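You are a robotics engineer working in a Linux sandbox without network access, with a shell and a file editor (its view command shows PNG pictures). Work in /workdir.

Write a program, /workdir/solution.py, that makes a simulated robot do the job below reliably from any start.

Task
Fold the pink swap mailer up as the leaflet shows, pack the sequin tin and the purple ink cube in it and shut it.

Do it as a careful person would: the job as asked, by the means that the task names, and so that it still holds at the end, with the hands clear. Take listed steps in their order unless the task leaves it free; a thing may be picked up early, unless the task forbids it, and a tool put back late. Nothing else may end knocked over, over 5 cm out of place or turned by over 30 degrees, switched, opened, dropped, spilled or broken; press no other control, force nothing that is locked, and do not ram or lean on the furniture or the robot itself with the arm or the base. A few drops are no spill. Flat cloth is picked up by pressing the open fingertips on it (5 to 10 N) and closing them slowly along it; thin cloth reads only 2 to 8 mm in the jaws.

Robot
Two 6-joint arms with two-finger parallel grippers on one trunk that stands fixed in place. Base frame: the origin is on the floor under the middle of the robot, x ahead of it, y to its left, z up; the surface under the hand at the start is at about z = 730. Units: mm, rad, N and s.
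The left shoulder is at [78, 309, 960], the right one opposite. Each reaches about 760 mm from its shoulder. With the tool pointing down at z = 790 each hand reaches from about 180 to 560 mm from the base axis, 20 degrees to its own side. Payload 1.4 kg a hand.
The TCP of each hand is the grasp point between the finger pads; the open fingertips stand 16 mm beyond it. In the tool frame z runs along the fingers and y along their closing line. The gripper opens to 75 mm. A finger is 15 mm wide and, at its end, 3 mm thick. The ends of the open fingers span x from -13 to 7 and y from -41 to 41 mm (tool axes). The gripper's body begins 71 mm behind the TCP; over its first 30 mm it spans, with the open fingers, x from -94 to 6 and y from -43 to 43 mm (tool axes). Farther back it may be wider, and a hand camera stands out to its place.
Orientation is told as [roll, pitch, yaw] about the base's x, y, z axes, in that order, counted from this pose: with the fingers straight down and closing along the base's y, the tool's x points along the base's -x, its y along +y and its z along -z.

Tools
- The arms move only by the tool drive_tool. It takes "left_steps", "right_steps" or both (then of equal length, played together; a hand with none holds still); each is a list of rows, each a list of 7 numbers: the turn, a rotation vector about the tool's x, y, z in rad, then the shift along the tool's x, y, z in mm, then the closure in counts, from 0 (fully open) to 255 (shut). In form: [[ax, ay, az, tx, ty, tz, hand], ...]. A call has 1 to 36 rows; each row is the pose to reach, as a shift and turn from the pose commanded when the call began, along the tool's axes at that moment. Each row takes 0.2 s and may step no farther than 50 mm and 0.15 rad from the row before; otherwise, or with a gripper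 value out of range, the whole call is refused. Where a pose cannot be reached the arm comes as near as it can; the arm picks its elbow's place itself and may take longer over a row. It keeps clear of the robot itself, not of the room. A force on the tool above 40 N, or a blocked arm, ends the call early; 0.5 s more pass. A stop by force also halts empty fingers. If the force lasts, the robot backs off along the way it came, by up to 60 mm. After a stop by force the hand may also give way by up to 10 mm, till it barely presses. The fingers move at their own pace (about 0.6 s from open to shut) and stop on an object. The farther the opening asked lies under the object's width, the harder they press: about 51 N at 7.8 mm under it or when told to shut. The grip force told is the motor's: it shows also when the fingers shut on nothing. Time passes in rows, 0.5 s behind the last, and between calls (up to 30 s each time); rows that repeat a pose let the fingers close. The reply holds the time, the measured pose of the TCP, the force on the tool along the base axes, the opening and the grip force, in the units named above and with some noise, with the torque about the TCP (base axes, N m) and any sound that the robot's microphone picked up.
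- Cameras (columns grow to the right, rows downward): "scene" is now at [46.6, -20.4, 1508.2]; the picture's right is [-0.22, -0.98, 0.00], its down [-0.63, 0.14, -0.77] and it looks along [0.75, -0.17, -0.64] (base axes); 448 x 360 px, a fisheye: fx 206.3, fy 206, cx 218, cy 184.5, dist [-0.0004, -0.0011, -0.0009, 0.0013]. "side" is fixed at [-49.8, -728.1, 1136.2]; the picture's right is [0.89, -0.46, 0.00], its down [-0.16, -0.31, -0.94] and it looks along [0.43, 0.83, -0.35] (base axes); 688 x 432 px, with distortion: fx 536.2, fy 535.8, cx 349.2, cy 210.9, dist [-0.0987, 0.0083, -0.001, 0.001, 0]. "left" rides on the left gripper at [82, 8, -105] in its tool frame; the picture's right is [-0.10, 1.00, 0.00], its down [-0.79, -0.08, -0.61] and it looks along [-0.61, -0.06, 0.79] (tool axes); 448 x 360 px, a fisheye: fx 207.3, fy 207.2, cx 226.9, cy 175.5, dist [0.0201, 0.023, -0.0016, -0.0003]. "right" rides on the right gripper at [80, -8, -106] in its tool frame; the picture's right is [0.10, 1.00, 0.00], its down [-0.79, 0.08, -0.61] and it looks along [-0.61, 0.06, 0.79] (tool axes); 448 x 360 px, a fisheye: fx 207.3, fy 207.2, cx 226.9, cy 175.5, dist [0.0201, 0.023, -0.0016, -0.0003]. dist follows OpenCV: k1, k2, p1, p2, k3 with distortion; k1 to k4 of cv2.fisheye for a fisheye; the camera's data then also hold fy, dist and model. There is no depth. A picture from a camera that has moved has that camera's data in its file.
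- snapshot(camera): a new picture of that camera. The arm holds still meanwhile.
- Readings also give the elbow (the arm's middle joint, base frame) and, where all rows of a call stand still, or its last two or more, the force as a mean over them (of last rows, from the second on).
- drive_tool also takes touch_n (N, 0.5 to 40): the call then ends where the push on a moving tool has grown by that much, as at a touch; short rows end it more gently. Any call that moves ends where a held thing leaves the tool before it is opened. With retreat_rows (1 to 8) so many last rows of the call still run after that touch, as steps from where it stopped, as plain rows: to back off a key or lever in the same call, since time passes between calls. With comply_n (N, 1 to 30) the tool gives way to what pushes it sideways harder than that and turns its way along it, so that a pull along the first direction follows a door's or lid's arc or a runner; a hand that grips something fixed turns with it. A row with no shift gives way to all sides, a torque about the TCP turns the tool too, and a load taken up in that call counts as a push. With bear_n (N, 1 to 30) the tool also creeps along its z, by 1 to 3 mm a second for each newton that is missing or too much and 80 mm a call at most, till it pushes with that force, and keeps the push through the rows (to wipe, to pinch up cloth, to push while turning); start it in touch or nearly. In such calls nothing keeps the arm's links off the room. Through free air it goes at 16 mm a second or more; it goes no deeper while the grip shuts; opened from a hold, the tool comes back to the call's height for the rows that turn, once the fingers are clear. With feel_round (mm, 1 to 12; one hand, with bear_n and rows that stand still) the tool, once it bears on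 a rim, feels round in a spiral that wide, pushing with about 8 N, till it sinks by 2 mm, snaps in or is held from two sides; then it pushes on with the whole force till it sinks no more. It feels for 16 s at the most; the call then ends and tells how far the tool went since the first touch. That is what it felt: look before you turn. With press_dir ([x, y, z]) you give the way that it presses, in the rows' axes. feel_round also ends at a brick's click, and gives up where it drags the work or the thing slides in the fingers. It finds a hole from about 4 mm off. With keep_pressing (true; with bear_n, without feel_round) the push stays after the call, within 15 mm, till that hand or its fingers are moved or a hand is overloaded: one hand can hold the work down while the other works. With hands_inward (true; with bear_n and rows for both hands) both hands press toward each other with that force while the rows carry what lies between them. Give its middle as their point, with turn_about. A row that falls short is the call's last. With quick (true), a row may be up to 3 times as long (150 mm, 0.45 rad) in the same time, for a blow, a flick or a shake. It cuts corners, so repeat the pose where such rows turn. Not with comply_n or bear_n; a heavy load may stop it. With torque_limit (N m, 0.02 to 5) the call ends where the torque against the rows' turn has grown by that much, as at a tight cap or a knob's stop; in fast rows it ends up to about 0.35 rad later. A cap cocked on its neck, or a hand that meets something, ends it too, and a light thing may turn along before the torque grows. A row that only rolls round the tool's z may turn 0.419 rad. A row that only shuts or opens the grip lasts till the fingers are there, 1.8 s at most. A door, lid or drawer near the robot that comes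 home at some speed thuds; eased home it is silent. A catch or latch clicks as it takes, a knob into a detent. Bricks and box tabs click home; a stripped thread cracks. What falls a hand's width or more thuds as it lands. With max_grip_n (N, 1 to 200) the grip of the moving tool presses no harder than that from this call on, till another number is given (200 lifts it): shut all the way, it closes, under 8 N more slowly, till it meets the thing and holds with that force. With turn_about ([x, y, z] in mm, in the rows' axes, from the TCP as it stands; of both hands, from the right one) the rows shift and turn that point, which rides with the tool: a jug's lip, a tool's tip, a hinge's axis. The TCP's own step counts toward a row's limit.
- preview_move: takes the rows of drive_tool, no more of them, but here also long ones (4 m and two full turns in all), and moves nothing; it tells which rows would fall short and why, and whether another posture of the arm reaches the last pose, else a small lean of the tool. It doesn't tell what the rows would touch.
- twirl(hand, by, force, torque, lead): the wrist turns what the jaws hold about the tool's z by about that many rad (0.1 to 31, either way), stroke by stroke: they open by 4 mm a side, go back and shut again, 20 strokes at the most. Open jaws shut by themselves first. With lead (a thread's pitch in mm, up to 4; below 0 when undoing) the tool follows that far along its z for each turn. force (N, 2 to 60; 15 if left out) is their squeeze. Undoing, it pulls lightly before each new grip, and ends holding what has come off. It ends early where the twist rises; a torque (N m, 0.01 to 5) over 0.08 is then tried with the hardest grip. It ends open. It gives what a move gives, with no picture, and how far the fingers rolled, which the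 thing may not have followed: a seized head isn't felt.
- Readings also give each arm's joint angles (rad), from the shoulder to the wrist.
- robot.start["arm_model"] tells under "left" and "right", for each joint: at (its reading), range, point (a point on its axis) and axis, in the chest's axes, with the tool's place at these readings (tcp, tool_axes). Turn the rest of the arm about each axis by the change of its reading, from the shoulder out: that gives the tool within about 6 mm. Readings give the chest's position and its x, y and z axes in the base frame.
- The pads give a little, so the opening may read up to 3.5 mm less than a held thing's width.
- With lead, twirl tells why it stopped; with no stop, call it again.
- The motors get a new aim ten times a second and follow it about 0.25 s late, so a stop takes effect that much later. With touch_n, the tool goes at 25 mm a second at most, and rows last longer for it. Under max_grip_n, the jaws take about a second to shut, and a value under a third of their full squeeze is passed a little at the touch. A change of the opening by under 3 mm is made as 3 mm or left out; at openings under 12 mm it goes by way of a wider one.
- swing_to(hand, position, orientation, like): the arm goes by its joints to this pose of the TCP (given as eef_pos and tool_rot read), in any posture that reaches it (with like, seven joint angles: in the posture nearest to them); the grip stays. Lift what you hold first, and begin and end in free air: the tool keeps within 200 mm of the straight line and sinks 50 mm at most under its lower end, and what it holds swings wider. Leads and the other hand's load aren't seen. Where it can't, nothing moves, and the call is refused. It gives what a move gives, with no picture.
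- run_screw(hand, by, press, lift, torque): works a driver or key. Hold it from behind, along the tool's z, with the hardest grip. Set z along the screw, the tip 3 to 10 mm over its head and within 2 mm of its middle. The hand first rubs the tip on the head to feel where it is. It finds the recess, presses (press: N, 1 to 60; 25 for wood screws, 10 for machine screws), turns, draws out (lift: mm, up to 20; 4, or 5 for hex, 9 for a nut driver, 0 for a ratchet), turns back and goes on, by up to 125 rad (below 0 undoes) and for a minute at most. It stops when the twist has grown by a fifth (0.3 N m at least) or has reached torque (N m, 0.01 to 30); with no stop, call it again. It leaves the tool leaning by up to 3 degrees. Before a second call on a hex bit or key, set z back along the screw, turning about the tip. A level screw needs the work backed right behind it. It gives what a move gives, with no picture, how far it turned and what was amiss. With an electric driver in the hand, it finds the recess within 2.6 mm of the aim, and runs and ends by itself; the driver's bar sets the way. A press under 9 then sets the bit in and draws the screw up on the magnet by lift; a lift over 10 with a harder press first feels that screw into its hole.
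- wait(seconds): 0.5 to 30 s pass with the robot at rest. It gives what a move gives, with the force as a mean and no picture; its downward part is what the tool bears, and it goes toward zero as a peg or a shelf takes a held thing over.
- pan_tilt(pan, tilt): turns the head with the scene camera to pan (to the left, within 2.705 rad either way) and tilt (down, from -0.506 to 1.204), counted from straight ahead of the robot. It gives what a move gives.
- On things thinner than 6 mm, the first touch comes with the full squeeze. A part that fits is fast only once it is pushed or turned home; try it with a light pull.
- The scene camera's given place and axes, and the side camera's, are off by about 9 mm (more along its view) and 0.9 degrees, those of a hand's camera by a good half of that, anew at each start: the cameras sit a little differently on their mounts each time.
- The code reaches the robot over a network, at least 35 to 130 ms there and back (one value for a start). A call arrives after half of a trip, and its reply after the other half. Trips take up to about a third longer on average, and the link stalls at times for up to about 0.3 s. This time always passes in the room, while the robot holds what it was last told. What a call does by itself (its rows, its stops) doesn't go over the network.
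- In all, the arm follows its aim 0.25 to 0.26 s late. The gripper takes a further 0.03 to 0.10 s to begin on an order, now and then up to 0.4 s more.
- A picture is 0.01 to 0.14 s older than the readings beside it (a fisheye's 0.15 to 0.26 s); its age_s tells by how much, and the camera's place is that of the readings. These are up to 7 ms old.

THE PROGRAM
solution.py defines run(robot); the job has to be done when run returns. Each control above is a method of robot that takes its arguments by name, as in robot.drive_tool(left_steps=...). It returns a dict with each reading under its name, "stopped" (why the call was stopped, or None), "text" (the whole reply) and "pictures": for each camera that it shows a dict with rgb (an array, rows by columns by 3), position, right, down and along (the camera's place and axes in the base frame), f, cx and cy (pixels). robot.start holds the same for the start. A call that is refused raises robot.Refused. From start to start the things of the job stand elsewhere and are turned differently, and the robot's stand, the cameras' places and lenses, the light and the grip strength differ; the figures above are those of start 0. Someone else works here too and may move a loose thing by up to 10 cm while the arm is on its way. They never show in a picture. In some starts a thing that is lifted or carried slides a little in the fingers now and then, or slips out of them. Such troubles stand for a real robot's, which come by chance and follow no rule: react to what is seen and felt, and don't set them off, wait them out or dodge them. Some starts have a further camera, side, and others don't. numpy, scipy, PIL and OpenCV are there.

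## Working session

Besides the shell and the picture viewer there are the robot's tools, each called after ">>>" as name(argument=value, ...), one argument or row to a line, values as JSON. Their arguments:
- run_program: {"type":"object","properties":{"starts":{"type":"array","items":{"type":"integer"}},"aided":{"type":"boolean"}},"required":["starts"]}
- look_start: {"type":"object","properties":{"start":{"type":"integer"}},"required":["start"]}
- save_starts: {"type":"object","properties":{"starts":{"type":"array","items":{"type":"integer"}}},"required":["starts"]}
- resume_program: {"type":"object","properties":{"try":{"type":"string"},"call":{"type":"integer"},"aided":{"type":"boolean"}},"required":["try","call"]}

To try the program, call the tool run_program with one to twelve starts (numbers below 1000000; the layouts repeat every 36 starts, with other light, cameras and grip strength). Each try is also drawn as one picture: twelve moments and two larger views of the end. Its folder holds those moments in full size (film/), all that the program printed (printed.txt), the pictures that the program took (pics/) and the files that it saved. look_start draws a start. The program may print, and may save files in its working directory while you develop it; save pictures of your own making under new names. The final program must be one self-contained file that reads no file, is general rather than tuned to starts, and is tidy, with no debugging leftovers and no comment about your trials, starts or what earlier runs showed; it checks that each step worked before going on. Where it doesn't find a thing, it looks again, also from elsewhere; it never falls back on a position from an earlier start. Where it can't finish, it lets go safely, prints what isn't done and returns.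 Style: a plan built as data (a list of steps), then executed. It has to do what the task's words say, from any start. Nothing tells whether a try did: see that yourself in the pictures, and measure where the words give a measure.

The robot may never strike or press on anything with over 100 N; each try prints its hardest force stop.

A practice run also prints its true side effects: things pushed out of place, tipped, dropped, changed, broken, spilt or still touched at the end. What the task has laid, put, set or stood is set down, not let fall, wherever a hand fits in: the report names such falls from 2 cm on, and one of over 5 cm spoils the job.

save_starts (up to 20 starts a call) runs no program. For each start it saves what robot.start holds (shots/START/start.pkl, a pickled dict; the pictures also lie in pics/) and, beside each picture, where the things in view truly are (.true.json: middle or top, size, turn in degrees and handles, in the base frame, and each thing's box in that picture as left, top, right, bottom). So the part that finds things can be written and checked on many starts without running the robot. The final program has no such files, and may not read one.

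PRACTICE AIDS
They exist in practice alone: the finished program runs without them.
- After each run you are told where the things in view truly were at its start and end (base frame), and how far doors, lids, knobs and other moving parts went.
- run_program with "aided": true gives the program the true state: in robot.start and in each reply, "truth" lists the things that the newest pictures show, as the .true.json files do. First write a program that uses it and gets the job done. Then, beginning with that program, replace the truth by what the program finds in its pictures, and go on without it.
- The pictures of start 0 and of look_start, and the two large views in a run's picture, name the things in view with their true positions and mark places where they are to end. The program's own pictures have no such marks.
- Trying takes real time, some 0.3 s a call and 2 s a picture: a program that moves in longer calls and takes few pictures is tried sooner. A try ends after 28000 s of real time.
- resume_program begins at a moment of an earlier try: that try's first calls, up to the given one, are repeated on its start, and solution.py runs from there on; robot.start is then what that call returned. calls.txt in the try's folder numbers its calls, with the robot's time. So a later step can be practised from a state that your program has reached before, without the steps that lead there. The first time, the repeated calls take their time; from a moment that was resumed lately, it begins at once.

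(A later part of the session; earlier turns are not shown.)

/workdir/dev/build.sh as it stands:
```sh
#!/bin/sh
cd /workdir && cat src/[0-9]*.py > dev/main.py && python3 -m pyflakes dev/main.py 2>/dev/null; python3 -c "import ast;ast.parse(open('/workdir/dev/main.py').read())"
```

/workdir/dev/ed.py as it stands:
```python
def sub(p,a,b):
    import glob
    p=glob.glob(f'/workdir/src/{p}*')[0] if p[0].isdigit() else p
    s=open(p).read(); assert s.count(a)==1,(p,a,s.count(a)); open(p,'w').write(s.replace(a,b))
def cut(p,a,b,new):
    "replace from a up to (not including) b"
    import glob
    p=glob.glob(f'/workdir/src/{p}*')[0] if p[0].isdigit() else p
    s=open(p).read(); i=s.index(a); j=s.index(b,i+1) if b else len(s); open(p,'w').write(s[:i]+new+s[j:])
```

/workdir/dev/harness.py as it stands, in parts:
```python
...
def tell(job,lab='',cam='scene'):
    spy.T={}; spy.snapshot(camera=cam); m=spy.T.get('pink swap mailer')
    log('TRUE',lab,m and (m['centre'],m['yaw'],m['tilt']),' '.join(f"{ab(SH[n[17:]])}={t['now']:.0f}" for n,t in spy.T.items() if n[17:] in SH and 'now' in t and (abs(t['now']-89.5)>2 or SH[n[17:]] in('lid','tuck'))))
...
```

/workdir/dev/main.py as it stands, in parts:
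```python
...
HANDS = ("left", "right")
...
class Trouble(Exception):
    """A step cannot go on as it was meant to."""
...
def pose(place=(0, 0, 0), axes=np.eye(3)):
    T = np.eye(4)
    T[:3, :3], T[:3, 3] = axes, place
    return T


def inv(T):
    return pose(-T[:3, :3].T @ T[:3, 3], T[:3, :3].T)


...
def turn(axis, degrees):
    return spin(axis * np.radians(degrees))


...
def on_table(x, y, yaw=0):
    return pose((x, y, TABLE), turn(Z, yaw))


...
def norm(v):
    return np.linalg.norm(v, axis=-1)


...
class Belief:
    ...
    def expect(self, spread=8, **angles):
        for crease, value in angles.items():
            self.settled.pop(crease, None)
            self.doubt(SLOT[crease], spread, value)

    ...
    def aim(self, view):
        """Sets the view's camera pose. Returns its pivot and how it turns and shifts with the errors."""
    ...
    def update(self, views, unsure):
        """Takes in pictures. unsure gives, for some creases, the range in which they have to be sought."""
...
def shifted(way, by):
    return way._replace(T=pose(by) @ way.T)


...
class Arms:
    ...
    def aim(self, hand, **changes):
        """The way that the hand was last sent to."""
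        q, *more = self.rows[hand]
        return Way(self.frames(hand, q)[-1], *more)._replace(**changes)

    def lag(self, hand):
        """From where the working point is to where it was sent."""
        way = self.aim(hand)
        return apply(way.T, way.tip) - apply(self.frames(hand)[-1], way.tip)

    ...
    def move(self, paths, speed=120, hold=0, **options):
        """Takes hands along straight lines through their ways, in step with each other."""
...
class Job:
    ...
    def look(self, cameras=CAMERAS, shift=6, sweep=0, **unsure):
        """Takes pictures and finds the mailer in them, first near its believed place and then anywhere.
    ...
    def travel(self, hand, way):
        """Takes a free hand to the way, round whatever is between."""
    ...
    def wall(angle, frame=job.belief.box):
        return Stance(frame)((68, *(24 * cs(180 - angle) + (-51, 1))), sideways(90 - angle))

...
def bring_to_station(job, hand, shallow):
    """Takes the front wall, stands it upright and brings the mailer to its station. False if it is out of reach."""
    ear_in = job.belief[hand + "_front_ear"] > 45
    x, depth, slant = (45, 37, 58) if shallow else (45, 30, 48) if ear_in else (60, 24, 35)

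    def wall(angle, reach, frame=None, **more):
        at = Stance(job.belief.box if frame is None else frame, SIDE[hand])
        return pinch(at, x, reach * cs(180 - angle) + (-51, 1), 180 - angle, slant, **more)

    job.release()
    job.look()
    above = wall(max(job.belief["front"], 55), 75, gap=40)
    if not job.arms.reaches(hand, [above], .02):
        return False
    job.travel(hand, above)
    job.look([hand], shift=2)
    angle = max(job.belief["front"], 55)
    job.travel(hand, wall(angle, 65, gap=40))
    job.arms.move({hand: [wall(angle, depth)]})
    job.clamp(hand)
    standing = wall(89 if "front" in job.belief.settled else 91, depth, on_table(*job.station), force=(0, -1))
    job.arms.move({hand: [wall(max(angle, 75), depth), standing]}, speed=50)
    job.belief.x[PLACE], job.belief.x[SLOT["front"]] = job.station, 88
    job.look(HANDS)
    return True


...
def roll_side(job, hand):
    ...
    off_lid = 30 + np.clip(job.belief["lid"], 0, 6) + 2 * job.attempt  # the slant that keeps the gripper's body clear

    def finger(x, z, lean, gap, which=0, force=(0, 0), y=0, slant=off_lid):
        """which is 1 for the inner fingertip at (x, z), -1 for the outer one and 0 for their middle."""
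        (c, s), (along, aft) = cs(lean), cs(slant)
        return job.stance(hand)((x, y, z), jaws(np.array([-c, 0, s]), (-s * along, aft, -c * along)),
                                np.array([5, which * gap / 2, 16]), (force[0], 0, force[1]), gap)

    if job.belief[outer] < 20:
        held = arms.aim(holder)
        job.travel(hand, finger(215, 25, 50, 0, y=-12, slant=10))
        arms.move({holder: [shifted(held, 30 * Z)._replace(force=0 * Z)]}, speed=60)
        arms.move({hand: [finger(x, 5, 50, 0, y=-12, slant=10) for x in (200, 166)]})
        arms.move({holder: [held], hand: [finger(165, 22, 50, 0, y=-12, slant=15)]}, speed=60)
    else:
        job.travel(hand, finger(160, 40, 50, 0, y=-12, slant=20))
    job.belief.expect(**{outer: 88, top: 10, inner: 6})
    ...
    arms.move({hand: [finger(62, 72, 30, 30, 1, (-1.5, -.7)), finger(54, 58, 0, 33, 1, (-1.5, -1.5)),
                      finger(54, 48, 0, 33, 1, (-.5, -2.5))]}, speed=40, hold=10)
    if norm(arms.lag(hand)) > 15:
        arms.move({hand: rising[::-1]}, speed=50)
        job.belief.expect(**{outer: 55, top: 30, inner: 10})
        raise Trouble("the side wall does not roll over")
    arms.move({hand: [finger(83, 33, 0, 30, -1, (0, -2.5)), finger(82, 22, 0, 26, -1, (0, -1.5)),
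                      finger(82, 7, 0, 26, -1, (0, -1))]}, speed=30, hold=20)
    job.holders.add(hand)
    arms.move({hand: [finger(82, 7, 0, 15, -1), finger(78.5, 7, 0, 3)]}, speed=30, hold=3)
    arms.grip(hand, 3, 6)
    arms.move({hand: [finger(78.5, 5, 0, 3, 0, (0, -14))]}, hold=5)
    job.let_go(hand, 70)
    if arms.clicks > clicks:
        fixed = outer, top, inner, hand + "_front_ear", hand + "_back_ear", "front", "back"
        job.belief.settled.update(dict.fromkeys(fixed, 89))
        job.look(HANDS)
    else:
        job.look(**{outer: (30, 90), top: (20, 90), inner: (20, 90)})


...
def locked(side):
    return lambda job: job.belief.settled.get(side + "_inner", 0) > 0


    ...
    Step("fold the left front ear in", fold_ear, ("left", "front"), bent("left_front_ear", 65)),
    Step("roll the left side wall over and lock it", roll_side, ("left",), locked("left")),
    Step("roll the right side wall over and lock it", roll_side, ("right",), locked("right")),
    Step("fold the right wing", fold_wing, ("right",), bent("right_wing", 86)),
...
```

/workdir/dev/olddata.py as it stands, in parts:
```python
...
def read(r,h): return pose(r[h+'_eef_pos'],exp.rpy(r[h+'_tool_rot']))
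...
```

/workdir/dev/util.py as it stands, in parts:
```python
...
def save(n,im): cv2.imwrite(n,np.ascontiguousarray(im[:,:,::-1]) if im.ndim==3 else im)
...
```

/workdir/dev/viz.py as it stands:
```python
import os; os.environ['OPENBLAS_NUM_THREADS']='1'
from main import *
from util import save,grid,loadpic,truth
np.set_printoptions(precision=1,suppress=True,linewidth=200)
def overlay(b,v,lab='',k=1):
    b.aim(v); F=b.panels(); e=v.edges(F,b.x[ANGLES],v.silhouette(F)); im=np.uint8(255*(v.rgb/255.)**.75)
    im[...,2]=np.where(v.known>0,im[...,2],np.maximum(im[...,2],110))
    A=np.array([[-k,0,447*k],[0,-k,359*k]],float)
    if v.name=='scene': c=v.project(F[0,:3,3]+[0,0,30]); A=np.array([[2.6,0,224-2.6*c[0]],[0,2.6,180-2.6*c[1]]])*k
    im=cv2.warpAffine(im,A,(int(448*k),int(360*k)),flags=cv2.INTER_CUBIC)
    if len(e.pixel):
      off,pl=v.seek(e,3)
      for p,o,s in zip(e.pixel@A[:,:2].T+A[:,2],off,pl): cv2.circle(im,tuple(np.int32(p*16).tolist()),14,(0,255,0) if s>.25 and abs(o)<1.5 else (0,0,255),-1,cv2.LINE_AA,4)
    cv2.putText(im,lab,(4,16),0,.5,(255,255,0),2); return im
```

```bash
cd /workdir && cat dev/ed.py && cat > /tmp/e.py <<'E'
import sys; sys.path.insert(0,'/workdir/dev')
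from ed import *
sub('86','''    standing = wall(89 if "front" in job.belief.settled else 91, depth, on_table(*job.station), force=(0, -1))
''','''    upright = job.belief.settled.get("front", 88.5 - job.attempt)  # a wall that leans in would catch the side wall
    standing = wall(upright, depth, on_table(*job.station), force=(0, -1))
''')
s=open('/workdir/src/86_sides.py').read()
a=s.index('    if job.belief[outer] < 20:'); b=s.index('    job.holders.add(hand)')
s=s[:a]+'''    def push(ways, speed, hold=0):
        arms.move({hand: ways}, speed, hold)
        if norm(arms.lag(hand)) > 15:
            arms.move({hand: rising[::-1]}, speed=50)
            job.belief.expect(**{outer: 55, top: 50, inner: 10})
            raise Trouble("the side wall does not roll over")

    rising = [finger(*row, y=-12) for row in ((150, 50, 50, 0, 0, (-.3, .3)), (125, 72, 50, 0, 0, (-.5, .2)),
                                              (100, 82, 50, 20, 1, (-.8, 0)), (75, 80, 50, 30, 1, (-.8, -.5)))]
    clicks = arms.clicks
    if job.belief[outer] < 20:
        held = arms.aim(holder)
        job.travel(hand, finger(215, 25, 50, 0, y=-12, slant=10))
        arms.move({holder: [shifted(held, 30 * Z)._replace(force=0 * Z)]}, speed=60)
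        arms.move({hand: [finger(x, 5, 50, 0, y=-12, slant=10) for x in (200, 166)]})
        arms.move({holder: [held], hand: [finger(165, 22, 50, 0, y=-12, slant=15)]}, speed=60)
        job.belief.expect(**{outer: 88, top: 10, inner: 6})
        arms.move({hand: rising}, speed=70)
        job.look([hand], shift=3)
        push([finger(62, 72, 30, 30, 1, (-1.5, -.7)), finger(54, 58, 0, 33, 1, (-1.5, -1.5)),
              finger(54, 48, 0, 33, 1, (-.5, -2.5))], 40, 10)
    else:  # a wall that has been up before may be curled, so the lower finger stands it up
        job.travel(hand, finger(185, 15, 50, 40, -1, y=-12, slant=20))
        push([finger(120, 24, 50, 40, -1, (-.5, 0), y=-12), finger(83, 35, 50, 40, -1, (-1.5, 0), y=-6)], 50)
    job.belief.expect(**{outer: 88, top: 90, inner: 60})
    push([finger(83, 33, 0, 30, -1, (0, -2.5)), finger(82, 22, 0, 26, -1, (0, -1.5))], 30)
    push([finger(82, 7, 0, 26, -1, (0, -1))], 30, 20)
'''+s[b:]
open('/workdir/src/86_sides.py','w').write(s)
E
python3 /tmp/e.py && sh dev/build.sh && grep -n "hold_front\|bring_to_station" src/*.py | grep -v "def " && awk 'length>120' dev/main.py | wc -l && grep -n "class Belief" -A70 src/50_belief.py | sed -n 1,75p
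```

```text
def sub(p,a,b):
    import glob
    p=glob.glob(f'/workdir/src/{p}*')[0] if p[0].isdigit() else p
    s=open(p).read(); assert s.count(a)==1,(p,a,s.count(a)); open(p,'w').write(s.replace(a,b))
def cut(p,a,b,new):
    "replace from a up to (not including) b"
    import glob
    p=glob.glob(f'/workdir/src/{p}*')[0] if p[0].isdigit() else p
    s=open(p).read(); i=s.index(a); j=s.index(b,i+1) if b else len(s); open(p,'w').write(s[:i]+new+s[j:])
src/86_sides.py:34:    if job.holders == {hand} or bring_to_station(job, hand, shallow):
src/86_sides.py:36:    if not all(bring_to_station(job, each, shallow) for each in (other(hand), hand)):
src/86_sides.py:42:    hold_front(job, other(hand))
src/86_sides.py:80:    hold_front(job, holder)
src/88_lid.py:41:    hold_front(job, "left")
src/88_lid.py:61:        hold_front(job, "left")
src/88_lid.py:80:        hold_front(job, "left")
src/88_lid.py:122:    hold_front(job, "left", shallow=True)
0
9:class Belief:
10-    """A Kalman filter over the mailer's place (x, y, yaw), lift and tilt, its creases, and the robot's errors."""
11-
12-    def __init__(self):
13-        self.x, self.P = np.zeros(ERRORS["scene"].stop), np.eye(ERRORS["scene"].stop)
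14-        self.mount = {}
15-        self.settled = dict.fromkeys(CREASES, 0.)  # creases that lie flat or are locked
16-        self.forget_errors()
17-
18-    def __getitem__(self, crease):
19-        return self.x[SLOT[crease]]
20-
21-    @property
22-    def box(self):
23-        return on_table(*self.x[PLACE])
24-
25-    def spread(self, crease):
26-        return np.sqrt(self.P[SLOT[crease], SLOT[crease]])
27-
28-    def error(self, hand):
29-        return self.x[ERRORS[hand]].reshape(NO_ERROR.shape)
30-
31-    def panels(self, x=None):
32-        x = self.x if x is None else x
33-        lift, *tilt = x[TILT]
34-        return CARD.frames(on_table(*x[PLACE]) @ pose(lift * Z, spin(np.radians([*tilt, 0]))), x[ANGLES])
35-
36-    def point(self, panel, flat):
37-        return apply(self.panels()[CARD.names.index(panel)], flat)
38-
39-    def doubt(self, slots, spread, value=None):
40-        """Forgets what was known about these numbers, but for a value and its spread."""
41-        slots = np.atleast_1d(np.arange(len(self.x))[slots])
42-        self.P[slots], self.P[:, slots] = 0, 0
43-        self.P[slots, slots] = np.square(spread)
44-        if value is not None:
45-            self.x[slots] = value
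46-
47-    def forget_errors(self):
48-        self.doubt(slice(ANGLES.stop, None), np.r_[error_spread(), error_spread(), [.016] * 3, [10] * 3], 0)
49-        self.doubt(PLACE, [20, 20, 4])
50-
51-    def expect(self, spread=8, **angles):
52-        for crease, value in angles.items():
53-            self.settled.pop(crease, None)
54-            self.doubt(SLOT[crease], spread, value)
55-
56-    def loosen(self, by):
57-        """The free creases may have turned by up to that much. Returns their ranges."""
58-        free = {crease: self[crease] for crease in CREASES if by and crease not in self.settled}
59-        self.expect(by / 3, **free)
60-        return {crease: (angle - by, angle + by) for crease, angle in free.items()}
61-
62-    def allow(self, shift, held):
63-        """The mailer may have moved by about this many mm since the last look."""
64-        self.P[PLACE, PLACE] += np.diag(np.square([shift, shift, shift / 2]))
65-        self.P[ANGLES, ANGLES] += np.eye(len(CREASES)) * min(shift, 4) ** 2
66-        self.doubt(TILT, [3, 3, 2] if held else [.3, .15, .15], 0)
67-        for crease, value in self.settled.items():
68-            self.doubt(SLOT[crease], 2 if held or value else .5, value)
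69-
70-    def aim(self, view):
71-        """Sets the view's camera pose. Returns its pivot and how it turns and shifts with the errors."""
72-        if view.name == "scene":
73-            error = self.x[ERRORS["scene"]]
74-            view.T = pose(view.told[:3, 3] + error[3:], spin(error[:3]) @ view.told[:3, :3])
75-            return view.T[:3, 3], np.eye(6)
76-        frames = arm_frames(view.name, view.q, self.error(view.name))
77-        view.T = frames[-1] @ self.mount[view.name]
78-        return frames[-1][:3, 3], error_jacobian(frames, view.q)
79-
```

```bash
cd /workdir && cat > solution.py <<'E'
import sys; sys.path.insert(0,'/workdir/dev')
import harness, main
from main import *
m0=harness.move0; S={'lean':True,'abort':True}
def m1(arms,paths,speed=120,hold=0,**k):
    m0(arms,paths,speed,hold,**k)
    if speed==70 and 'left' in paths and S.pop('lean',0):
        w=arms.aim('right'); B=arms.belief.box; c=np.array([0,-51,1.]); R=turn(X,-3)
        m0(arms,{'right':[w._replace(T=B@pose(c-R@c,R)@inv(B)@w.T)]}); harness.tell(None,'leaned','left')
    if hold==20 and 'right' in paths and S.pop('abort',0):
        raise Trouble('test abort')
harness.move0=m1
def run(robot): harness.run(robot,resume=('118_start6203',252),until=18)
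E
```

```text
(no output)
```

>>> resume_program(
  try="118_start6203",
  call=252,
  aided=true,
)

```text
start 6203: the program ran to its end; ended at 567 s after 56 calls; force stops 0; side effects: swap box front is still touched; picture: runs/120_start6203/film.png
truly, at the start (base frame, mm): pink swap mailer middle [296.0, -14.0, 731.0], turned -94.0 degrees; sequin tin middle [311.0, -447.0, 739.0], turned -111.0 degrees; pink swap mailer inside top [300.0, -15.0, 732.0], turned -94.0 degrees; purple ink cube middle [434.0, 153.0, 739.0], turned -171.0 degrees; pink swap mailer right inner wall middle [285.0, -171.0, 731.0], turned to -0.0 degrees (shut 90.0, open 0.0); pink swap mailer right wall top middle [287.0, -145.0, 731.0], turned to -0.0 degrees (shut 90.0, open 0.0); teal pennant middle [282.0, 485.0, 738.0], turned -90.0 degrees; pink swap mailer right back ear middle [362.0, -119.0, 731.0], turned to 0.0 degrees (shut 90.0, open 0.0); pink swap mailer right outer wall middle [289.0, -119.0, 731.0], turned to -0.0 degrees (shut 90.0, open 0.0); purple pennant middle [352.0, 460.0, 738.0], turned -90.0 degrees; pink swap mailer right lid wing middle [440.0, -115.0, 731.0], turned to 0.0 degrees (shut 90.0, open 0.0); yellow pennant middle [352.0, 535.0, 738.0], turned -90.0 degrees; pink swap mailer right front ear middle [216.0, -109.0, 731.0], turned to -0.0 degrees (shut 90.0, open 0.0); letter r sticker middle [422.0, 485.0, 738.0], turned -90.0 degrees; beige release board middle [387.0, 532.0, 732.0], turned -90.0 degrees; pink pennant middle [282.0, 585.0, 738.0], turned -90.0 degrees
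truly, at the end (base frame, mm): pink swap mailer middle [429.0, 5.0, 732.0], turned -89.0 degrees; sequin tin middle [311.0, -447.0, 739.0], turned -111.0 degrees; pink swap mailer inside top [433.0, 5.0, 733.0], turned -89.0 degrees; purple ink cube middle [514.0, 322.0, 739.0], turned -179.0 degrees; pink swap mailer right front ear middle [402.0, -75.0, 753.0], turned to 86.2 degrees (shut 90.0, open 0.0); pink swap mailer left inner wall middle [429.0, 93.0, 781.0], turned to 68.9 degrees (shut 90.0, open 0.0); pink swap mailer left front ear middle [400.0, 84.0, 754.0], turned to 88.5 degrees (shut 90.0, open 0.0); pink swap mailer front wall middle [379.0, 5.0, 756.0], turned to 92.1 degrees (shut 90.0, open 0.0); pink swap mailer left wall top middle [428.0, 116.0, 772.0], turned to 43.0 degrees (shut 90.0, open 0.0); pink swap mailer left outer wall middle [428.0, 101.0, 751.0], turned to 51.6 degrees (shut 90.0, open 0.0); pink swap mailer right outer wall middle [430.0, -100.0, 732.0], turned to 0.3 degrees (shut 90.0, open 0.0); pink swap mailer right back ear middle [462.0, -76.0, 755.0], turned to 81.7 degrees (shut 90.0, open 0.0); pink swap mailer left back ear middle [460.0, 87.0, 756.0], turned to 83.7 degrees (shut 90.0, open 0.0); pink swap mailer right wall top middle [431.0, -126.0, 732.0], turned to 0.4 degrees (shut 90.0, open 0.0); pink swap mailer left lid wing middle [488.0, 96.0, 831.0], turned to 0.0 degrees (shut 90.0, open 0.0); pink swap mailer back wall middle [482.0, 6.0, 755.0], turned to 85.6 degrees (shut 90.0, open 0.0)
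truly, parts that move: pink swap mailer right inner wall turns from 90 (shut) to 0 (open) degrees: -0 at the start, -0 to -0 on the way, -0 at the end; pink swap mailer right wall top turns from 90 (shut) to 0 (open) degrees: -0 at the start, -0 to 0.4 on the way, 0.4 at the end; pink swap mailer right back ear turns from 90 (shut) to 0 (open) degrees: 0 at the start, 0 to 81.8 on the way, 81.7 at the end; pink swap mailer right outer wall turns from 90 (shut) to 0 (open) degrees: -0 at the start, -0 to 0.3 on the way, 0.3 at the end; pink swap mailer right lid wing turns from 90 (shut) to 0 (open) degrees: 0 at the start, 0 to 0 on the way, 0 at the end; pink swap mailer right front ear turns from 90 (shut) to 0 (open) degrees: -0 at the start, -0 to 86.3 on the way, 86.2 at the end; pink swap mailer front wall turns from 90 (shut) to 0 (open) degrees: 90 at the start, 74.5 to 92.1 on the way, 92.1 at the end; pink swap mailer left inner wall turns from 90 (shut) to 0 (open) degrees: -0 at the start, -0.3 to 116.3 on the way, 68.9 at the end
280 roll the left side wall over and lock it: it did not come out as it should
294 roll the left side wall over and lock it: it did not come out as it should
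308 roll the left side wall over and lock it: it did not come out as it should
FAILED 17 roll the left side wall over and lock it
```

```bash
cd /workdir && cp solution.py dev/probe120.py; cp dev/sol_112.py solution.py; cat runs/120_start6203/log.txt | cut -c1-220
```

```text
252 STEP 17 roll the left side wall over and lock it
254 move straighten_back:1525 l lag [1.1 2.1 2.2] F [ 0.4  1.3 -0.8] g 0.0
255 move straighten_back:1526 l lag [-0.2  0.5  0.2] F [ 0.9 -2.9  1.6] g 0.0
258 look straighten_back:1527 lr [0.95] [420.  -2. -90.] d [-5.  -8.5 -1.1] tilt1 F=93/91 B=92/92 L=-1/-1 T=1 LFE=89/87 LBE=86/82 RFE=86/86 RBE=85/82 
260 move roll_side:1557 r lag [ 1.8 -1.1  0.3] F [-0.6  1.6 -0.1] g 1.5
261 move roll_side:1558 l lag [3.4 1.1 3. ] F [-1.1  1.2 -0.4] g 0.0
262 move roll_side:1559 r lag [ 0.7 -0.  -1.7] F [-0.3  0.4  0.5] g 1.5 l lag [2.7 1.2 3.9] F [-1.   1.7 -1. ] g 0.0
265 TRUE leaned ([427.0, 8.0, 732.0], -89.0, 1) LI=6 RFE=86 LT=7 F=92 RO=0 LW=0 RBE=82 RT=0 B=86
265 move roll_side:1561 l lag [1.1 3.8 0.9] F [-0.8 -0.6  0.4] g 29.9
267 look roll_side:1562 l [0.98] [421.  -3. -91.] d [ -6.4 -11.5  -1.6] tilt1 F=94/92 B=88/86 L=-4 T=0 LFE=89/90 LBE=84/90! LO=90/90 LT=10/7 LI=5/6 RFE=87/86 RBE=84/82 
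268 move push:1545 l lag [-1.9  3.8 -0.2] F [-0.1  0.2  1.5] g 33.0
269 move push:1545 l lag [ 0.4  0.3 -2.4] F [ 0.3 -0.2  2.2] g 26.4
270 move push:1545 l lag [ 0.2 -0.2 -1.8] F [-0.5  0.5  0.7] g 26.4
271 move roll_side:1572 l lag [-0.1 -2.  -0.4] F [-0.1  0.8  1.5] g 5.8
273 move roll_side:1574 l lag [-0.4  2.3  4.1] F [ 0.8  0.8 11.9] g 6.1
274 move let_go:1036 l lag [-0.3 -0.9  1.5] F [ 1.5  1.4 -0.4] g 6.1
276 move let_go:1041 l lag [-0.1 -1.   1.3] F [ 0.4  0.6 -0.6] g 28.2
280 look roll_side:1581 lrs [0.96] [423.  -3. -90.] d [-6.5 -9.1 -1.2] tilt1 F=93/92 B=89/86 L=-4 T=1 LFE=93/88 LBE=85/84 LO=51/51 LT=49/43 LI=58/63 RFE=86/86 RBE=85/82 
280 PRINT roll the left side wall over and lock it: it did not come out as it should
280 TIGHT roll_side:1566 l card start 4 min 4 end 47
282 move push:1545 l lag [-2.   4.8  2.4] F [-0.5  0.1 -0.8] g 40.3
283 move push:1545 l lag [1.8 4.5 1.5] F [-1.  -1.2  0.4] g 24.7
284 move push:1545 l lag [ 1.2  2.3 -0.7] F [-0.8  1.   1. ] g 24.7
285 move roll_side:1572 l lag [-0.1  0.   1.5] F [-0.9  0.2  3.2] g 5.8
287 move roll_side:1574 l lag [-1.1  4.3  4.1] F [ 0.5  0.3 12.5] g 6.1
288 move let_go:1036 l lag [-0.6  0.5  1.7] F [-0.   0.6 -0.8] g 6.1
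290 move let_go:1041 l lag [-0.6 -0.5  2.8] F [ 1.6  0.8 -0.6] g 28.2
294 look roll_side:1581 lrs [0.95] [422.  -4. -90.] d [-6.5 -9.6 -1.1] tilt1 F=93/92 B=88/86 L=-4 T=1 LFE=93/88 LBE=93/84! LO=51/52 LT=51/43! LI=60/67! RFE=84/86 RBE=85/82 
294 PRINT roll the left side wall over and lock it: it did not come out as it should
294 TIGHT roll_side:1566 l card start 5 min 5 end 47
296 move push:1545 l lag [-2.   5.1  2.5] F [-0.6  0.5  0. ] g 40.1
297 move push:1545 l lag [1.1 4.4 2.1] F [0.3 0.5 0.1] g 26.0
298 move push:1545 l lag [0.3 2.2 0.2] F [-0.2 -1.3  0.3] g 26.0
299 move roll_side:1572 l lag [-0.4  0.3  1.8] F [ 1.1 -0.1  1.1] g 5.8
301 move roll_side:1574 l lag [-0.6  4.7  4.3] F [ 0.2  1.1 10.3] g 6.1
302 move let_go:1036 l lag [-0.1  0.9  1.6] F [-0.3  1.7 -0.1] g 6.1
304 move let_go:1041 l lag [-0.3 -1.5  2. ] F [0.3 1.3 0.2] g 28.1
308 look roll_side:1581 lrs [0.96] [423.  -4. -90.] d [-5.9 -8.5 -1.3] tilt1 F=93/92 B=88/86 L=-4 T=1 LFE=93/88 LBE=94/84! LO=52/52 LT=54/43! LI=58/69! RFE=84/86 RBE=85/82 
308 PRINT roll the left side wall over and lock it: it did not come out as it should
308 END sim 567 real 217 cpu 4 pics 13
```

```bash
cd /workdir && ls runs/118_start6203/pics | grep png | sed -n '/^26/,/^29/p' | tr '\n' ' '; ls runs/117_start6203/pics; python3 - <<'E'
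from PIL import Image,ImageDraw
import glob
n=[f for f in sorted(glob.glob('/workdir/runs/118_start6203/pics/*.png')) if 265<=int(f.split('/')[-1][:3])<=281 and 'scene' not in f]+[f for f in sorted(glob.glob('/workdir/runs/117_start6203/pics/*.png')) if 'scene' not in f and 'side' not in f][-2:]
W=Image.new('RGB',(672*3,540*2))
for i,k in enumerate(n[:6]):
    im=Image.open(k).convert('RGB').resize((672,540),Image.LANCZOS); ImageDraw.Draw(im).text((3,3),k[14:],fill='yellow'); W.paste(im,(672*(i%3),540*(i//3)))
W.save('/tmp/m.png')
E
```

```text
262_left.png 263_right.png 264_scene.png 267_right.png 273_left.png 274_right.png 281_left.png 282_right.png 288_left.png 289_right.png 295_left.png 318_left.json
318_left.png
319_right.json
319_right.png
320_scene.json
320_scene.png
321_side.json
321_side.png
```

View /tmp/m.png

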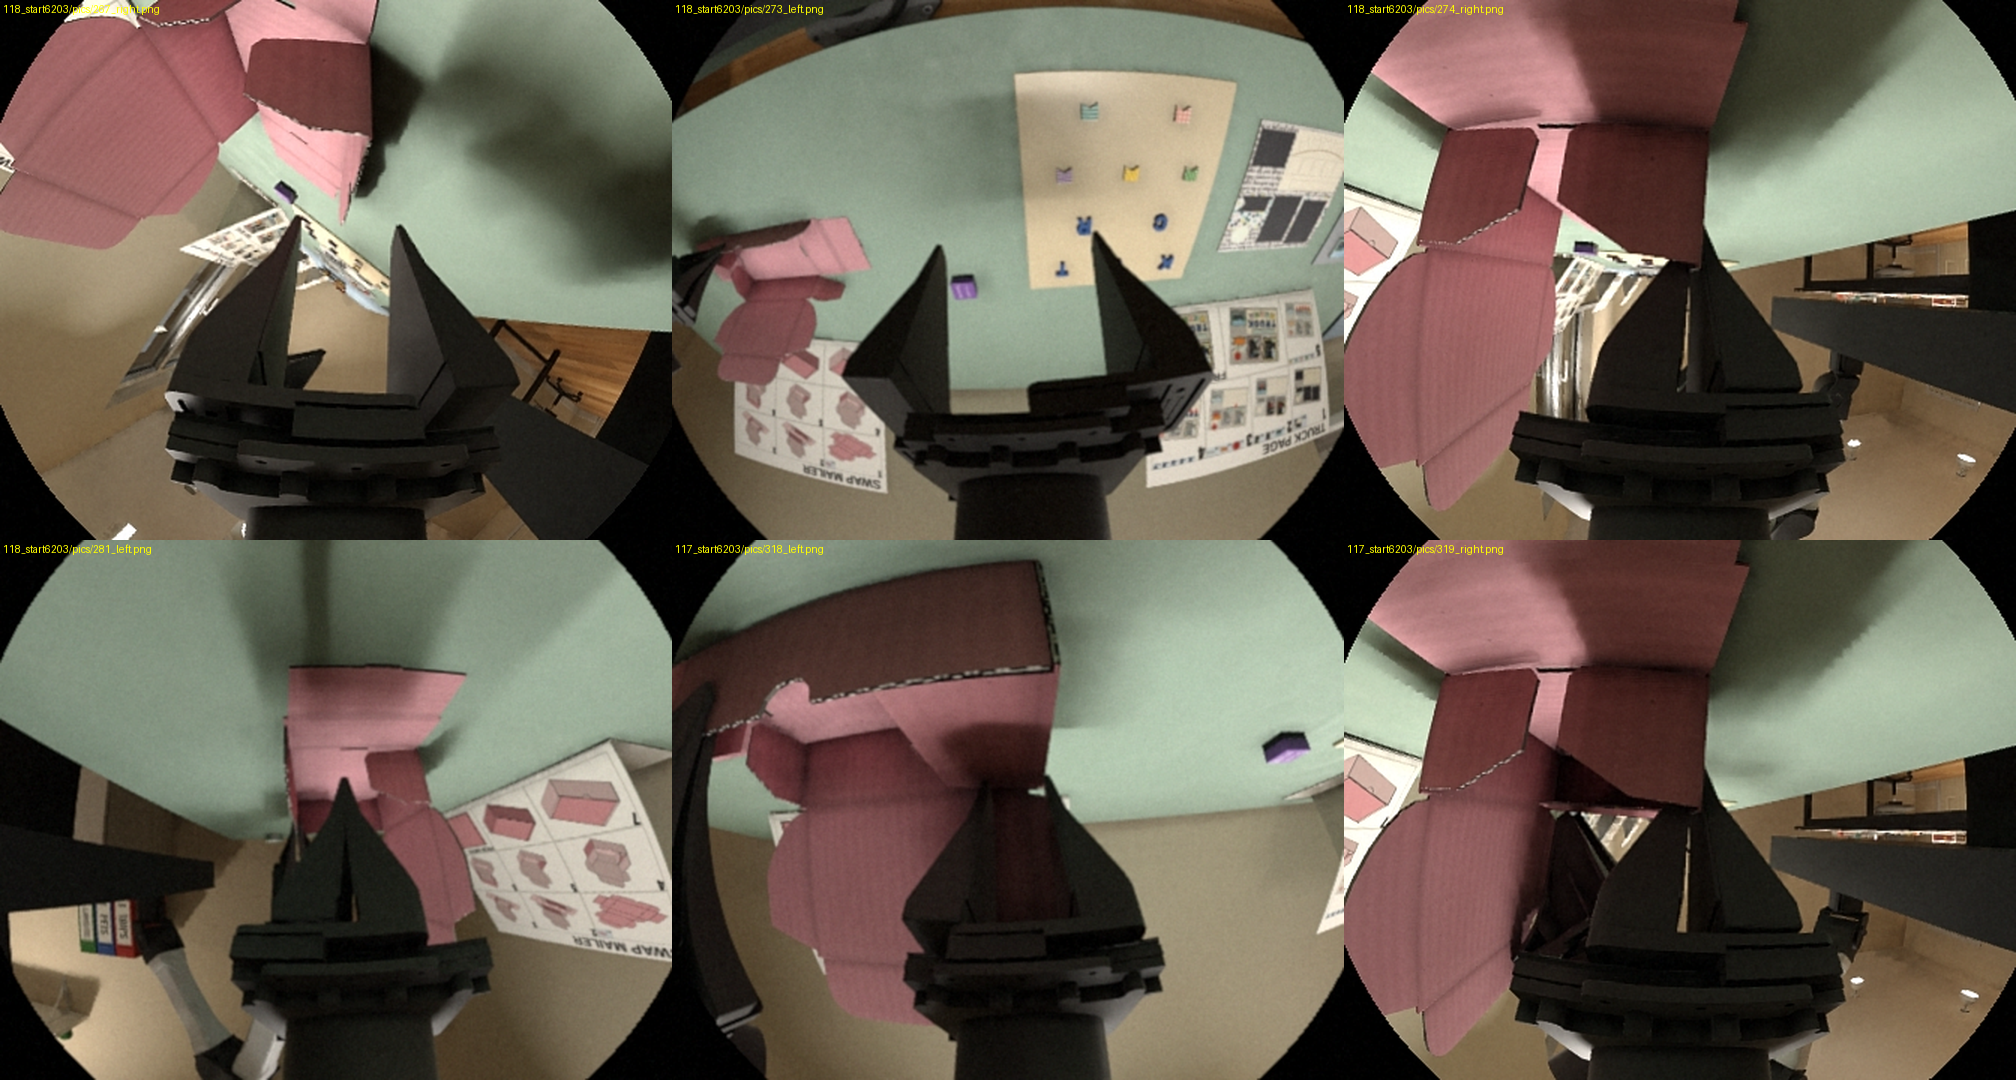

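```bash
cd /workdir && cat > /tmp/e.py <<'E'
import sys; sys.path.insert(0,'/workdir/dev')
from ed import *
sub('86','''        push([finger(62, 72, 30, 30, 1, (-1.5, -.7)), finger(54, 58, 0, 33, 1, (-1.5, -1.5)),
              finger(54, 48, 0, 33, 1, (-.5, -2.5))], 40, 10)
''','''        push([finger(62, 72, 30, 32, 1, (-1.5, -.7)), finger(54, 58, 0, 43, 1, (-1.5, -1.5)),
              finger(54, 43, 0, 43, 1, (-.5, -2.5))], 40, 10)
''')
sub('86','''    upright = job.belief.settled.get("front", 88.5 - job.attempt)  # a wall that leans in would catch the side wall
    standing = wall(upright, depth, on_table(*job.station), force=(0, -1))
''','''    standing = wall(89, depth, on_table(*job.station), force=(0, -1))
''')
E
python3 /tmp/e.py && sh dev/build.sh && cat > solution.py <<'E'
import sys; sys.path.insert(0,'/workdir/dev')
import harness, main
from main import *
m0=harness.move0; S={'abort':True}
def m1(arms,paths,speed=120,hold=0,**k):
    m0(arms,paths,speed,hold,**k)
    if hold in (10,20,5): harness.tell(None,f'hold{hold}',list(paths)[0])
    if hold==10 and 'right' in paths and S.pop('abort',0):
        raise Trouble('test abort')
harness.move0=m1
def run(robot): harness.run(robot,resume=('118_start6203',219),until=18)
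E
```

```text
(no output)
```

>>> resume_program(
  try="118_start6203",
  call=219,
  aided=true,
)

```text
start 6203: the program ran to its end; ended at 611 s after 127 calls; force stops 0; side effects: swap box front is still touched; picture: runs/121_start6203/film.png
truly, at the start (base frame, mm): pink swap mailer middle [296.0, -14.0, 731.0], turned -94.0 degrees; sequin tin middle [311.0, -447.0, 739.0], turned -111.0 degrees; pink swap mailer inside top [300.0, -15.0, 732.0], turned -94.0 degrees; purple ink cube middle [434.0, 153.0, 739.0], turned -171.0 degrees; pink swap mailer right inner wall middle [285.0, -171.0, 731.0], turned to -0.0 degrees (shut 90.0, open 0.0); pink swap mailer right wall top middle [287.0, -145.0, 731.0], turned to -0.0 degrees (shut 90.0, open 0.0); teal pennant middle [282.0, 485.0, 738.0], turned -90.0 degrees; pink swap mailer right back ear middle [362.0, -119.0, 731.0], turned to 0.0 degrees (shut 90.0, open 0.0); pink swap mailer right outer wall middle [289.0, -119.0, 731.0], turned to -0.0 degrees (shut 90.0, open 0.0); purple pennant middle [352.0, 460.0, 738.0], turned -90.0 degrees; pink swap mailer right lid wing middle [440.0, -115.0, 731.0], turned to 0.0 degrees (shut 90.0, open 0.0); yellow pennant middle [352.0, 535.0, 738.0], turned -90.0 degrees; pink swap mailer right front ear middle [216.0, -109.0, 731.0], turned to -0.0 degrees (shut 90.0, open 0.0); letter r sticker middle [422.0, 485.0, 738.0], turned -90.0 degrees; beige release board middle [387.0, 532.0, 732.0], turned -90.0 degrees; pink pennant middle [282.0, 585.0, 738.0], turned -90.0 degrees
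truly, at the end (base frame, mm): pink swap mailer middle [427.0, 13.0, 731.0], turned -89.0 degrees; sequin tin middle [311.0, -447.0, 739.0], turned -111.0 degrees; pink swap mailer inside top [431.0, 13.0, 732.0], turned -89.0 degrees; purple ink cube middle [514.0, 322.0, 739.0], turned -179.0 degrees; pink swap mailer left front ear middle [396.0, 91.0, 754.0], turned to 89.4 degrees (shut 90.0, open 0.0); pink swap mailer right wall top middle [429.0, -65.0, 779.0], turned to 88.3 degrees (shut 90.0, open 0.0); pink swap mailer right front ear middle [400.0, -66.0, 754.0], turned to 89.4 degrees (shut 90.0, open 0.0); pink swap mailer left wall top middle [426.0, 92.0, 779.0], turned to 87.9 degrees (shut 90.0, open 0.0); pink swap mailer left inner wall middle [426.0, 89.0, 756.0], turned to 91.3 degrees (shut 90.0, open 0.0); pink swap mailer front wall middle [376.0, 12.0, 755.0], turned to 89.2 degrees (shut 90.0, open 0.0); pink swap mailer left outer wall middle [426.0, 94.0, 755.0], turned to 89.4 degrees (shut 90.0, open 0.0); pink swap mailer right inner wall middle [429.0, -63.0, 756.0], turned to 90.9 degrees (shut 90.0, open 0.0); pink swap mailer right outer wall middle [429.0, -68.0, 755.0], turned to 89.4 degrees (shut 90.0, open 0.0); pink swap mailer left back ear middle [455.0, 93.0, 754.0], turned to 89.4 degrees (shut 90.0, open 0.0); pink swap mailer right back ear middle [459.0, -65.0, 754.0], turned to 89.4 degrees (shut 90.0, open 0.0); pink swap mailer right lid wing middle [482.0, -76.0, 831.0], turned to 0.0 degrees (shut 90.0, open 0.0)
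truly, parts that move: pink swap mailer right inner wall turns from 90 (shut) to 0 (open) degrees: -0 at the start, -0 to 106.6 on the way, 90.9 at the end; pink swap mailer right wall top turns from 90 (shut) to 0 (open) degrees: -0 at the start, -0 to 102.6 on the way, 88.3 at the end; pink swap mailer right back ear turns from 90 (shut) to 0 (open) degrees: 0 at the start, -58.4 to 147.4 on the way, 89.4 at the end; pink swap mailer right outer wall turns from 90 (shut) to 0 (open) degrees: -0 at the start, -0 to 90.2 on the way, 89.4 at the end; pink swap mailer right lid wing turns from 90 (shut) to 0 (open) degrees: 0 at the start, 0 to 0.1 on the way, 0 at the end; pink swap mailer right front ear turns from 90 (shut) to 0 (open) degrees: -0 at the start, -0.3 to 155.1 on the way, 89.4 at the end; pink swap mailer left inner wall turns from 90 (shut) to 0 (open) degrees: -0 at the start, -0.6 to 109.3 on the way, 91.3 at the end; pink swap mailer back wall turns from 90 (shut) to 0 (open) degrees: -0 at the start, -0 to 157.5 on the way, 89 at the end
308 roll the right side wall over and lock it: test abort
```

```bash
cd /workdir && cp solution.py dev/probe121.py; cp dev/sol_112.py solution.py; sed -n '/STEP 17/,$p' runs/121_start6203/log.txt | cut -c1-200
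```

```text
252 STEP 17 roll the left side wall over and lock it
254 move straighten_back:1524 l lag [1.3 3.2 2.9] F [0.3 0.8 0.2] g 0.0
255 move straighten_back:1525 l lag [ 0.2  0.7 -1.5] F [-0.2 -1.8  0.3] g 0.0
258 look straighten_back:1526 lr [0.97] [418.  -1. -90.] d [-4.9 -8.8 -1.1]  F=90/89 B=92/92 L=-1/-0 T=-1 LFE=90/86 LBE=86/82 RFE=86/86 RBE=85/82 
260 move roll_side:1556 r lag [ 0.9 -0.5 -0.3] F [-1.1  0.3 -0.3] g 1.5
261 move roll_side:1557 l lag [3.8 0.5 2.8] F [-0.3  1.5 -1. ] g 0.0
262 move roll_side:1558 r lag [-0.2  0.7 -1.2] F [ 0.6 -2.3  2.8] g 1.5 l lag [2.5 0.1 2.9] F [-1.   1.2  0.2] g 0.0
263 move roll_side:1560 l lag [0.7 3.1 0.4] F [-1.2 -1.3  1.5] g 29.9
265 look roll_side:1561 l [0.99] [418.  -5. -90.] d [ -6.2 -11.8  -1.4]  F=90/89 B=89/87 L=-4 T=-1 LFE=90/89 LBE=84/89 LO=88/89 LT=10/6 LI=6/6 RFE=88/86 RBE=83/82 
267 TRUE hold10 ([426.0, 5.0, 731.0], -90.0, 0) LT=98 LI=10 RFE=86 LW=0 RO=0 RBE=82 B=87 RT=0
267 move push:1544 l lag [-1.8  4.   1.4] F [ 0.8 -0.7  2. ] g 43.9
268 move push:1544 l lag [ 0.2  1.1 -3.3] F [-0.6  0.6  1.6] g 26.0
270 TRUE hold20 ([426.0, 5.0, 731.0], -90.0, 0) LI=50 LT=102 RFE=86 RO=0 B=87 RBE=82 LW=0 RT=0
270 move push:1544 l lag [-0.1 -1.7 -4.1] F [-0.3 -0.7  1. ] g 26.0
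271 move roll_side:1571 l lag [-1.1 -4.6 -4. ] F [0.8 1.2 2.1] g 6.0
273 HEARD click
274 TRUE hold5 ([427.0, 3.0, 731.0], -90.0, 0) LI=92 RFE=86 RO=0 RBE=82 LW=0 RT=0
274 move roll_side:1573 l lag [-0.9  0.2  3.1] F [0.3 1.7 9.8] g 6.3
275 move let_go:1036 l lag [-1.4 -2.9  0.9] F [ 0.6 -0.1 -0.7] g 6.3
277 move let_go:1041 l lag [ 1.1 -0.4  2.6] F [1.2 1.8 0.1] g 28.2
280 look roll_side:1578 lr [0.9] [421.  -6. -91.] d [-6.  -9.2 -0.9]  L=-3 T=-1 RFE=88/86 RBE=86/82 
280 STEP 18 roll the right side wall over and lock it
281 move let_go:1036 r lag [-1.1 -0.5 -1.5] F [ 1.1 -1.4  0.9] g 1.5
283 move let_go:1041 r lag [-1.   1.4  2.6] F [-0.   0.1 -1.2] g 23.5
289 look bring_to_station:1467 lrs [0.99] [421.  -6. -91.] d [ -5.9 -10.1  -1. ]  L=-2 T=0 RFE=86 RBE=85 
292 look bring_to_station:1472 l [0.96] [421.  -7. -91.] d [ -6.2 -11.   -0.8]  L=-2/-0 T=0/-1 RFE=87/86 RBE=84/82 
294 move bring_to_station:1475 l lag [ 1.4 -1.7 -2.2] F [-0.6 -1.4  1.4] g 40.0
296 move bring_to_station:1478 l lag [-2.2 -2.  -2.1] F [1.6 1.  1.2] g 1.5
299 look bring_to_station:1480 lr [0.99] [421.  -2. -90.] d [-6.2 -8.9 -0.5]  L=-2/-0 T=0 RFE=86/86 RBE=85/82 
301 move roll_side:1556 l lag [1.4 2.7 3.4] F [-0.1  1.7 -0.5] g 1.5
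302 move roll_side:1557 r lag [-0.8  2.5  0.7] F [ 0.1 -1.2  0.1] g 0.0
303 move roll_side:1558 l lag [ 0.1  0.9 -1.9] F [-0.3 -0.6  0.9] g 1.5 r lag [-2.3  0.2  1.5] F [ 1.1  1.  -2.6] g 0.0
304 move roll_side:1560 r lag [-1.4  2.   0.6] F [0.7 1.4 0.3] g 29.9
306 look roll_side:1561 r [0.94] [417.   1. -90.] d [-6.9 -9.3 -1.1]  L=-2 T=-0 RFE=84/89 RBE=83/89 RO=89/88 RT=7/6 RI=5/6 
308 TRUE hold10 ([425.0, 11.0, 731.0], -89.0, 0) RT=100 RI=10 RW=0
308 move push:1544 TROUBLE test abort
308 PRINT roll the right side wall over and lock it: test abort
309 move let_go:1041 r lag [ 2.2 -0.6  0.6] F [-0.3  1.4 -0.7] g 43.7
310 move let_go:1036 l lag [ 0.5 -0.4 -1.9] F [ 0.3 -2.3  1. ] g 1.5
312 move let_go:1041 l lag [1.5 0.3 0.3] F [ 0.2  0.7 -0.1] g 23.5
318 look carry_out:1863 lrs [0.97] [419.   3. -91.] d [-4.9 -9.5 -0.8]  L=-1 T=-1 RFE=94 RBE=93 RO=50 RT=45/54! RI=12/1! 
321 look bring_to_station:1467 lrs [0.97] [419.   2. -91.] d [-4.7 -9.6 -0.8]  L=-1 T=-1 RFE=94 RBE=93 RO=49 RT=48/54! RI=9/1! 
324 look bring_to_station:1472 l [0.97] [419.   1. -91.] d [ -4.9 -11.   -0.7]  L=-1/-0 T=-0/-1 RFE=94/86! RBE=93 RO=48 RT=48 RI=8/1! 
326 move bring_to_station:1475 l lag [-0.6 -1.2 -1.4] F [-0.1 -0.   0.9] g 39.8
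328 move bring_to_station:1478 l lag [ 0.3 -0.6 -0.8] F [-1.   1.   3.6] g 1.5
331 look bring_to_station:1480 lr [0.92] [420.   2. -90.] d [ -5.7 -10.2  -1. ]  L=-1/-0 T=-0 RFE=94/86! RBE=93/86! RO=49/49 RT=51 RI=9 
333 move push:1544 r lag [ 1.7  2.7 -1.4] F [ 1.5 -0.2  0.5] g 39.8
334 move push:1544 r lag [ 2.   0.2 -2.8] F [0.5 0.4 3.4] g 26.2
336 TRUE hold20 ([427.0, 13.0, 731.0], -89.0, 0) RI=52 RT=102
336 move push:1544 r lag [ 2.4 -1.8 -3.9] F [-0.8 -0.8  0.8] g 26.0
337 move roll_side:1571 r lag [ 1.4 -3.2 -4.1] F [ 0.1 -0.2  3.9] g 5.8
339 HEARD click
340 TRUE hold5 ([427.0, 13.0, 731.0], -89.0, 0) RI=92
340 move roll_side:1573 r lag [0.5 1.1 1.4] F [-1.6  1.4  9.6] g 6.3
341 move let_go:1036 r lag [ 2.5 -2.  -1.9] F [-1.6  1.3  0.5] g 6.3
343 move let_go:1041 r lag [ 1.6 -1.1  1.1] F [ 0.   1.8 -0.7] g 28.2
346 look roll_side:1578 lr [0.9] [422.   3. -89.] d [-4.6 -9.9 -0.2]  L=-2 T=-2 
346 END sim 611 real 299 cpu 9 pics 39
```

```bash
cd /workdir && cat > /tmp/e.py <<'E'
import sys; sys.path.insert(0,'/workdir/dev')
from ed import *
cut('86','    if arms.clicks > clicks:',None,'''    if arms.clicks == clicks:
        job.belief.expect(**{outer: 50, top: 45, inner: 60})
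        raise Trouble("the tab has not clicked home")
    fixed = outer, top, inner, hand + "_front_ear", hand + "_back_ear", "front", "back"
    job.belief.settled.update(dict.fromkeys(fixed, 89))
    job.look(HANDS)


''')
sub('99','''roll_side, ("left",), locked("left")),''','''roll_side, ("left",), locked("left"), 4),''')
sub('99','''roll_side, ("right",), locked("right")),''','''roll_side, ("right",), locked("right"), 4),''')
E
python3 /tmp/e.py && sh dev/build.sh && sed -n '/^def roll_side/,/^# ----/p' dev/main.py && cp dev/probe120.py solution.py
```

```text
def roll_side(job, hand):
    """Raises the side wall, rolls it over the ears and presses its tab home."""
    holder, arms = other(hand), job.arms
    hold_front(job, holder)
    straighten_back(job, hand)
    outer, top, inner = (f"{hand}_{part}" for part in ("outer", "top", "inner"))
    off_lid = 30 + np.clip(job.belief["lid"], 0, 6) + 2 * job.attempt  # the slant that keeps the gripper's body clear

    def finger(x, z, lean, gap, which=0, force=(0, 0), y=0, slant=off_lid):
        """which is 1 for the inner fingertip at (x, z), -1 for the outer one and 0 for their middle."""
        (c, s), (along, aft) = cs(lean), cs(slant)
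        return job.stance(hand)((x, y, z), jaws(np.array([-c, 0, s]), (-s * along, aft, -c * along)),
                                np.array([5, which * gap / 2, 16]), (force[0], 0, force[1]), gap)

    def push(ways, speed, hold=0):
        arms.move({hand: ways}, speed, hold)
        if norm(arms.lag(hand)) > 15:
            arms.move({hand: rising[::-1]}, speed=50)
            job.belief.expect(**{outer: 55, top: 50, inner: 10})
            raise Trouble("the side wall does not roll over")

    rising = [finger(*row, y=-12) for row in ((150, 50, 50, 0, 0, (-.3, .3)), (125, 72, 50, 0, 0, (-.5, .2)),
                                              (100, 82, 50, 20, 1, (-.8, 0)), (75, 80, 50, 30, 1, (-.8, -.5)))]
    clicks = arms.clicks
    if job.belief[outer] < 20:
        held = arms.aim(holder)
        job.travel(hand, finger(215, 25, 50, 0, y=-12, slant=10))
        arms.move({holder: [shifted(held, 30 * Z)._replace(force=0 * Z)]}, speed=60)
        arms.move({hand: [finger(x, 5, 50, 0, y=-12, slant=10) for x in (200, 166)]})
        arms.move({holder: [held], hand: [finger(165, 22, 50, 0, y=-12, slant=15)]}, speed=60)
        job.belief.expect(**{outer: 88, top: 10, inner: 6})
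        arms.move({hand: rising}, speed=70)
        job.look([hand], shift=3)
        push([finger(62, 72, 30, 32, 1, (-1.5, -.7)), finger(54, 58, 0, 43, 1, (-1.5, -1.5)),
              finger(54, 43, 0, 43, 1, (-.5, -2.5))], 40, 10)
    else:  # a wall that has been up before may be curled, so the lower finger stands it up
        job.travel(hand, finger(185, 15, 50, 40, -1, y=-12, slant=20))
        push([finger(120, 24, 50, 40, -1, (-.5, 0), y=-12), finger(83, 35, 50, 40, -1, (-1.5, 0), y=-6)], 50)
    job.belief.expect(**{outer: 88, top: 90, inner: 60})
    push([finger(83, 33, 0, 30, -1, (0, -2.5)), finger(82, 22, 0, 26, -1, (0, -1.5))], 30)
    push([finger(82, 7, 0, 26, -1, (0, -1))], 30, 20)
    job.holders.add(hand)
    arms.move({hand: [finger(82, 7, 0, 15, -1), finger(78.5, 7, 0, 3)]}, speed=30, hold=3)
    arms.grip(hand, 3, 6)
    arms.move({hand: [finger(78.5, 5, 0, 3, 0, (0, -14))]}, hold=5)
    job.let_go(hand, 70)
    if arms.clicks == clicks:
        job.belief.expect(**{outer: 50, top: 45, inner: 60})
        raise Trouble("the tab has not clicked home")
    fixed = outer, top, inner, hand + "_front_ear", hand + "_back_ear", "front", "back"
    job.belief.settled.update(dict.fromkeys(fixed, 89))
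    job.look(HANDS)


# ---------------------------------------------------------------- steps: the lid
```

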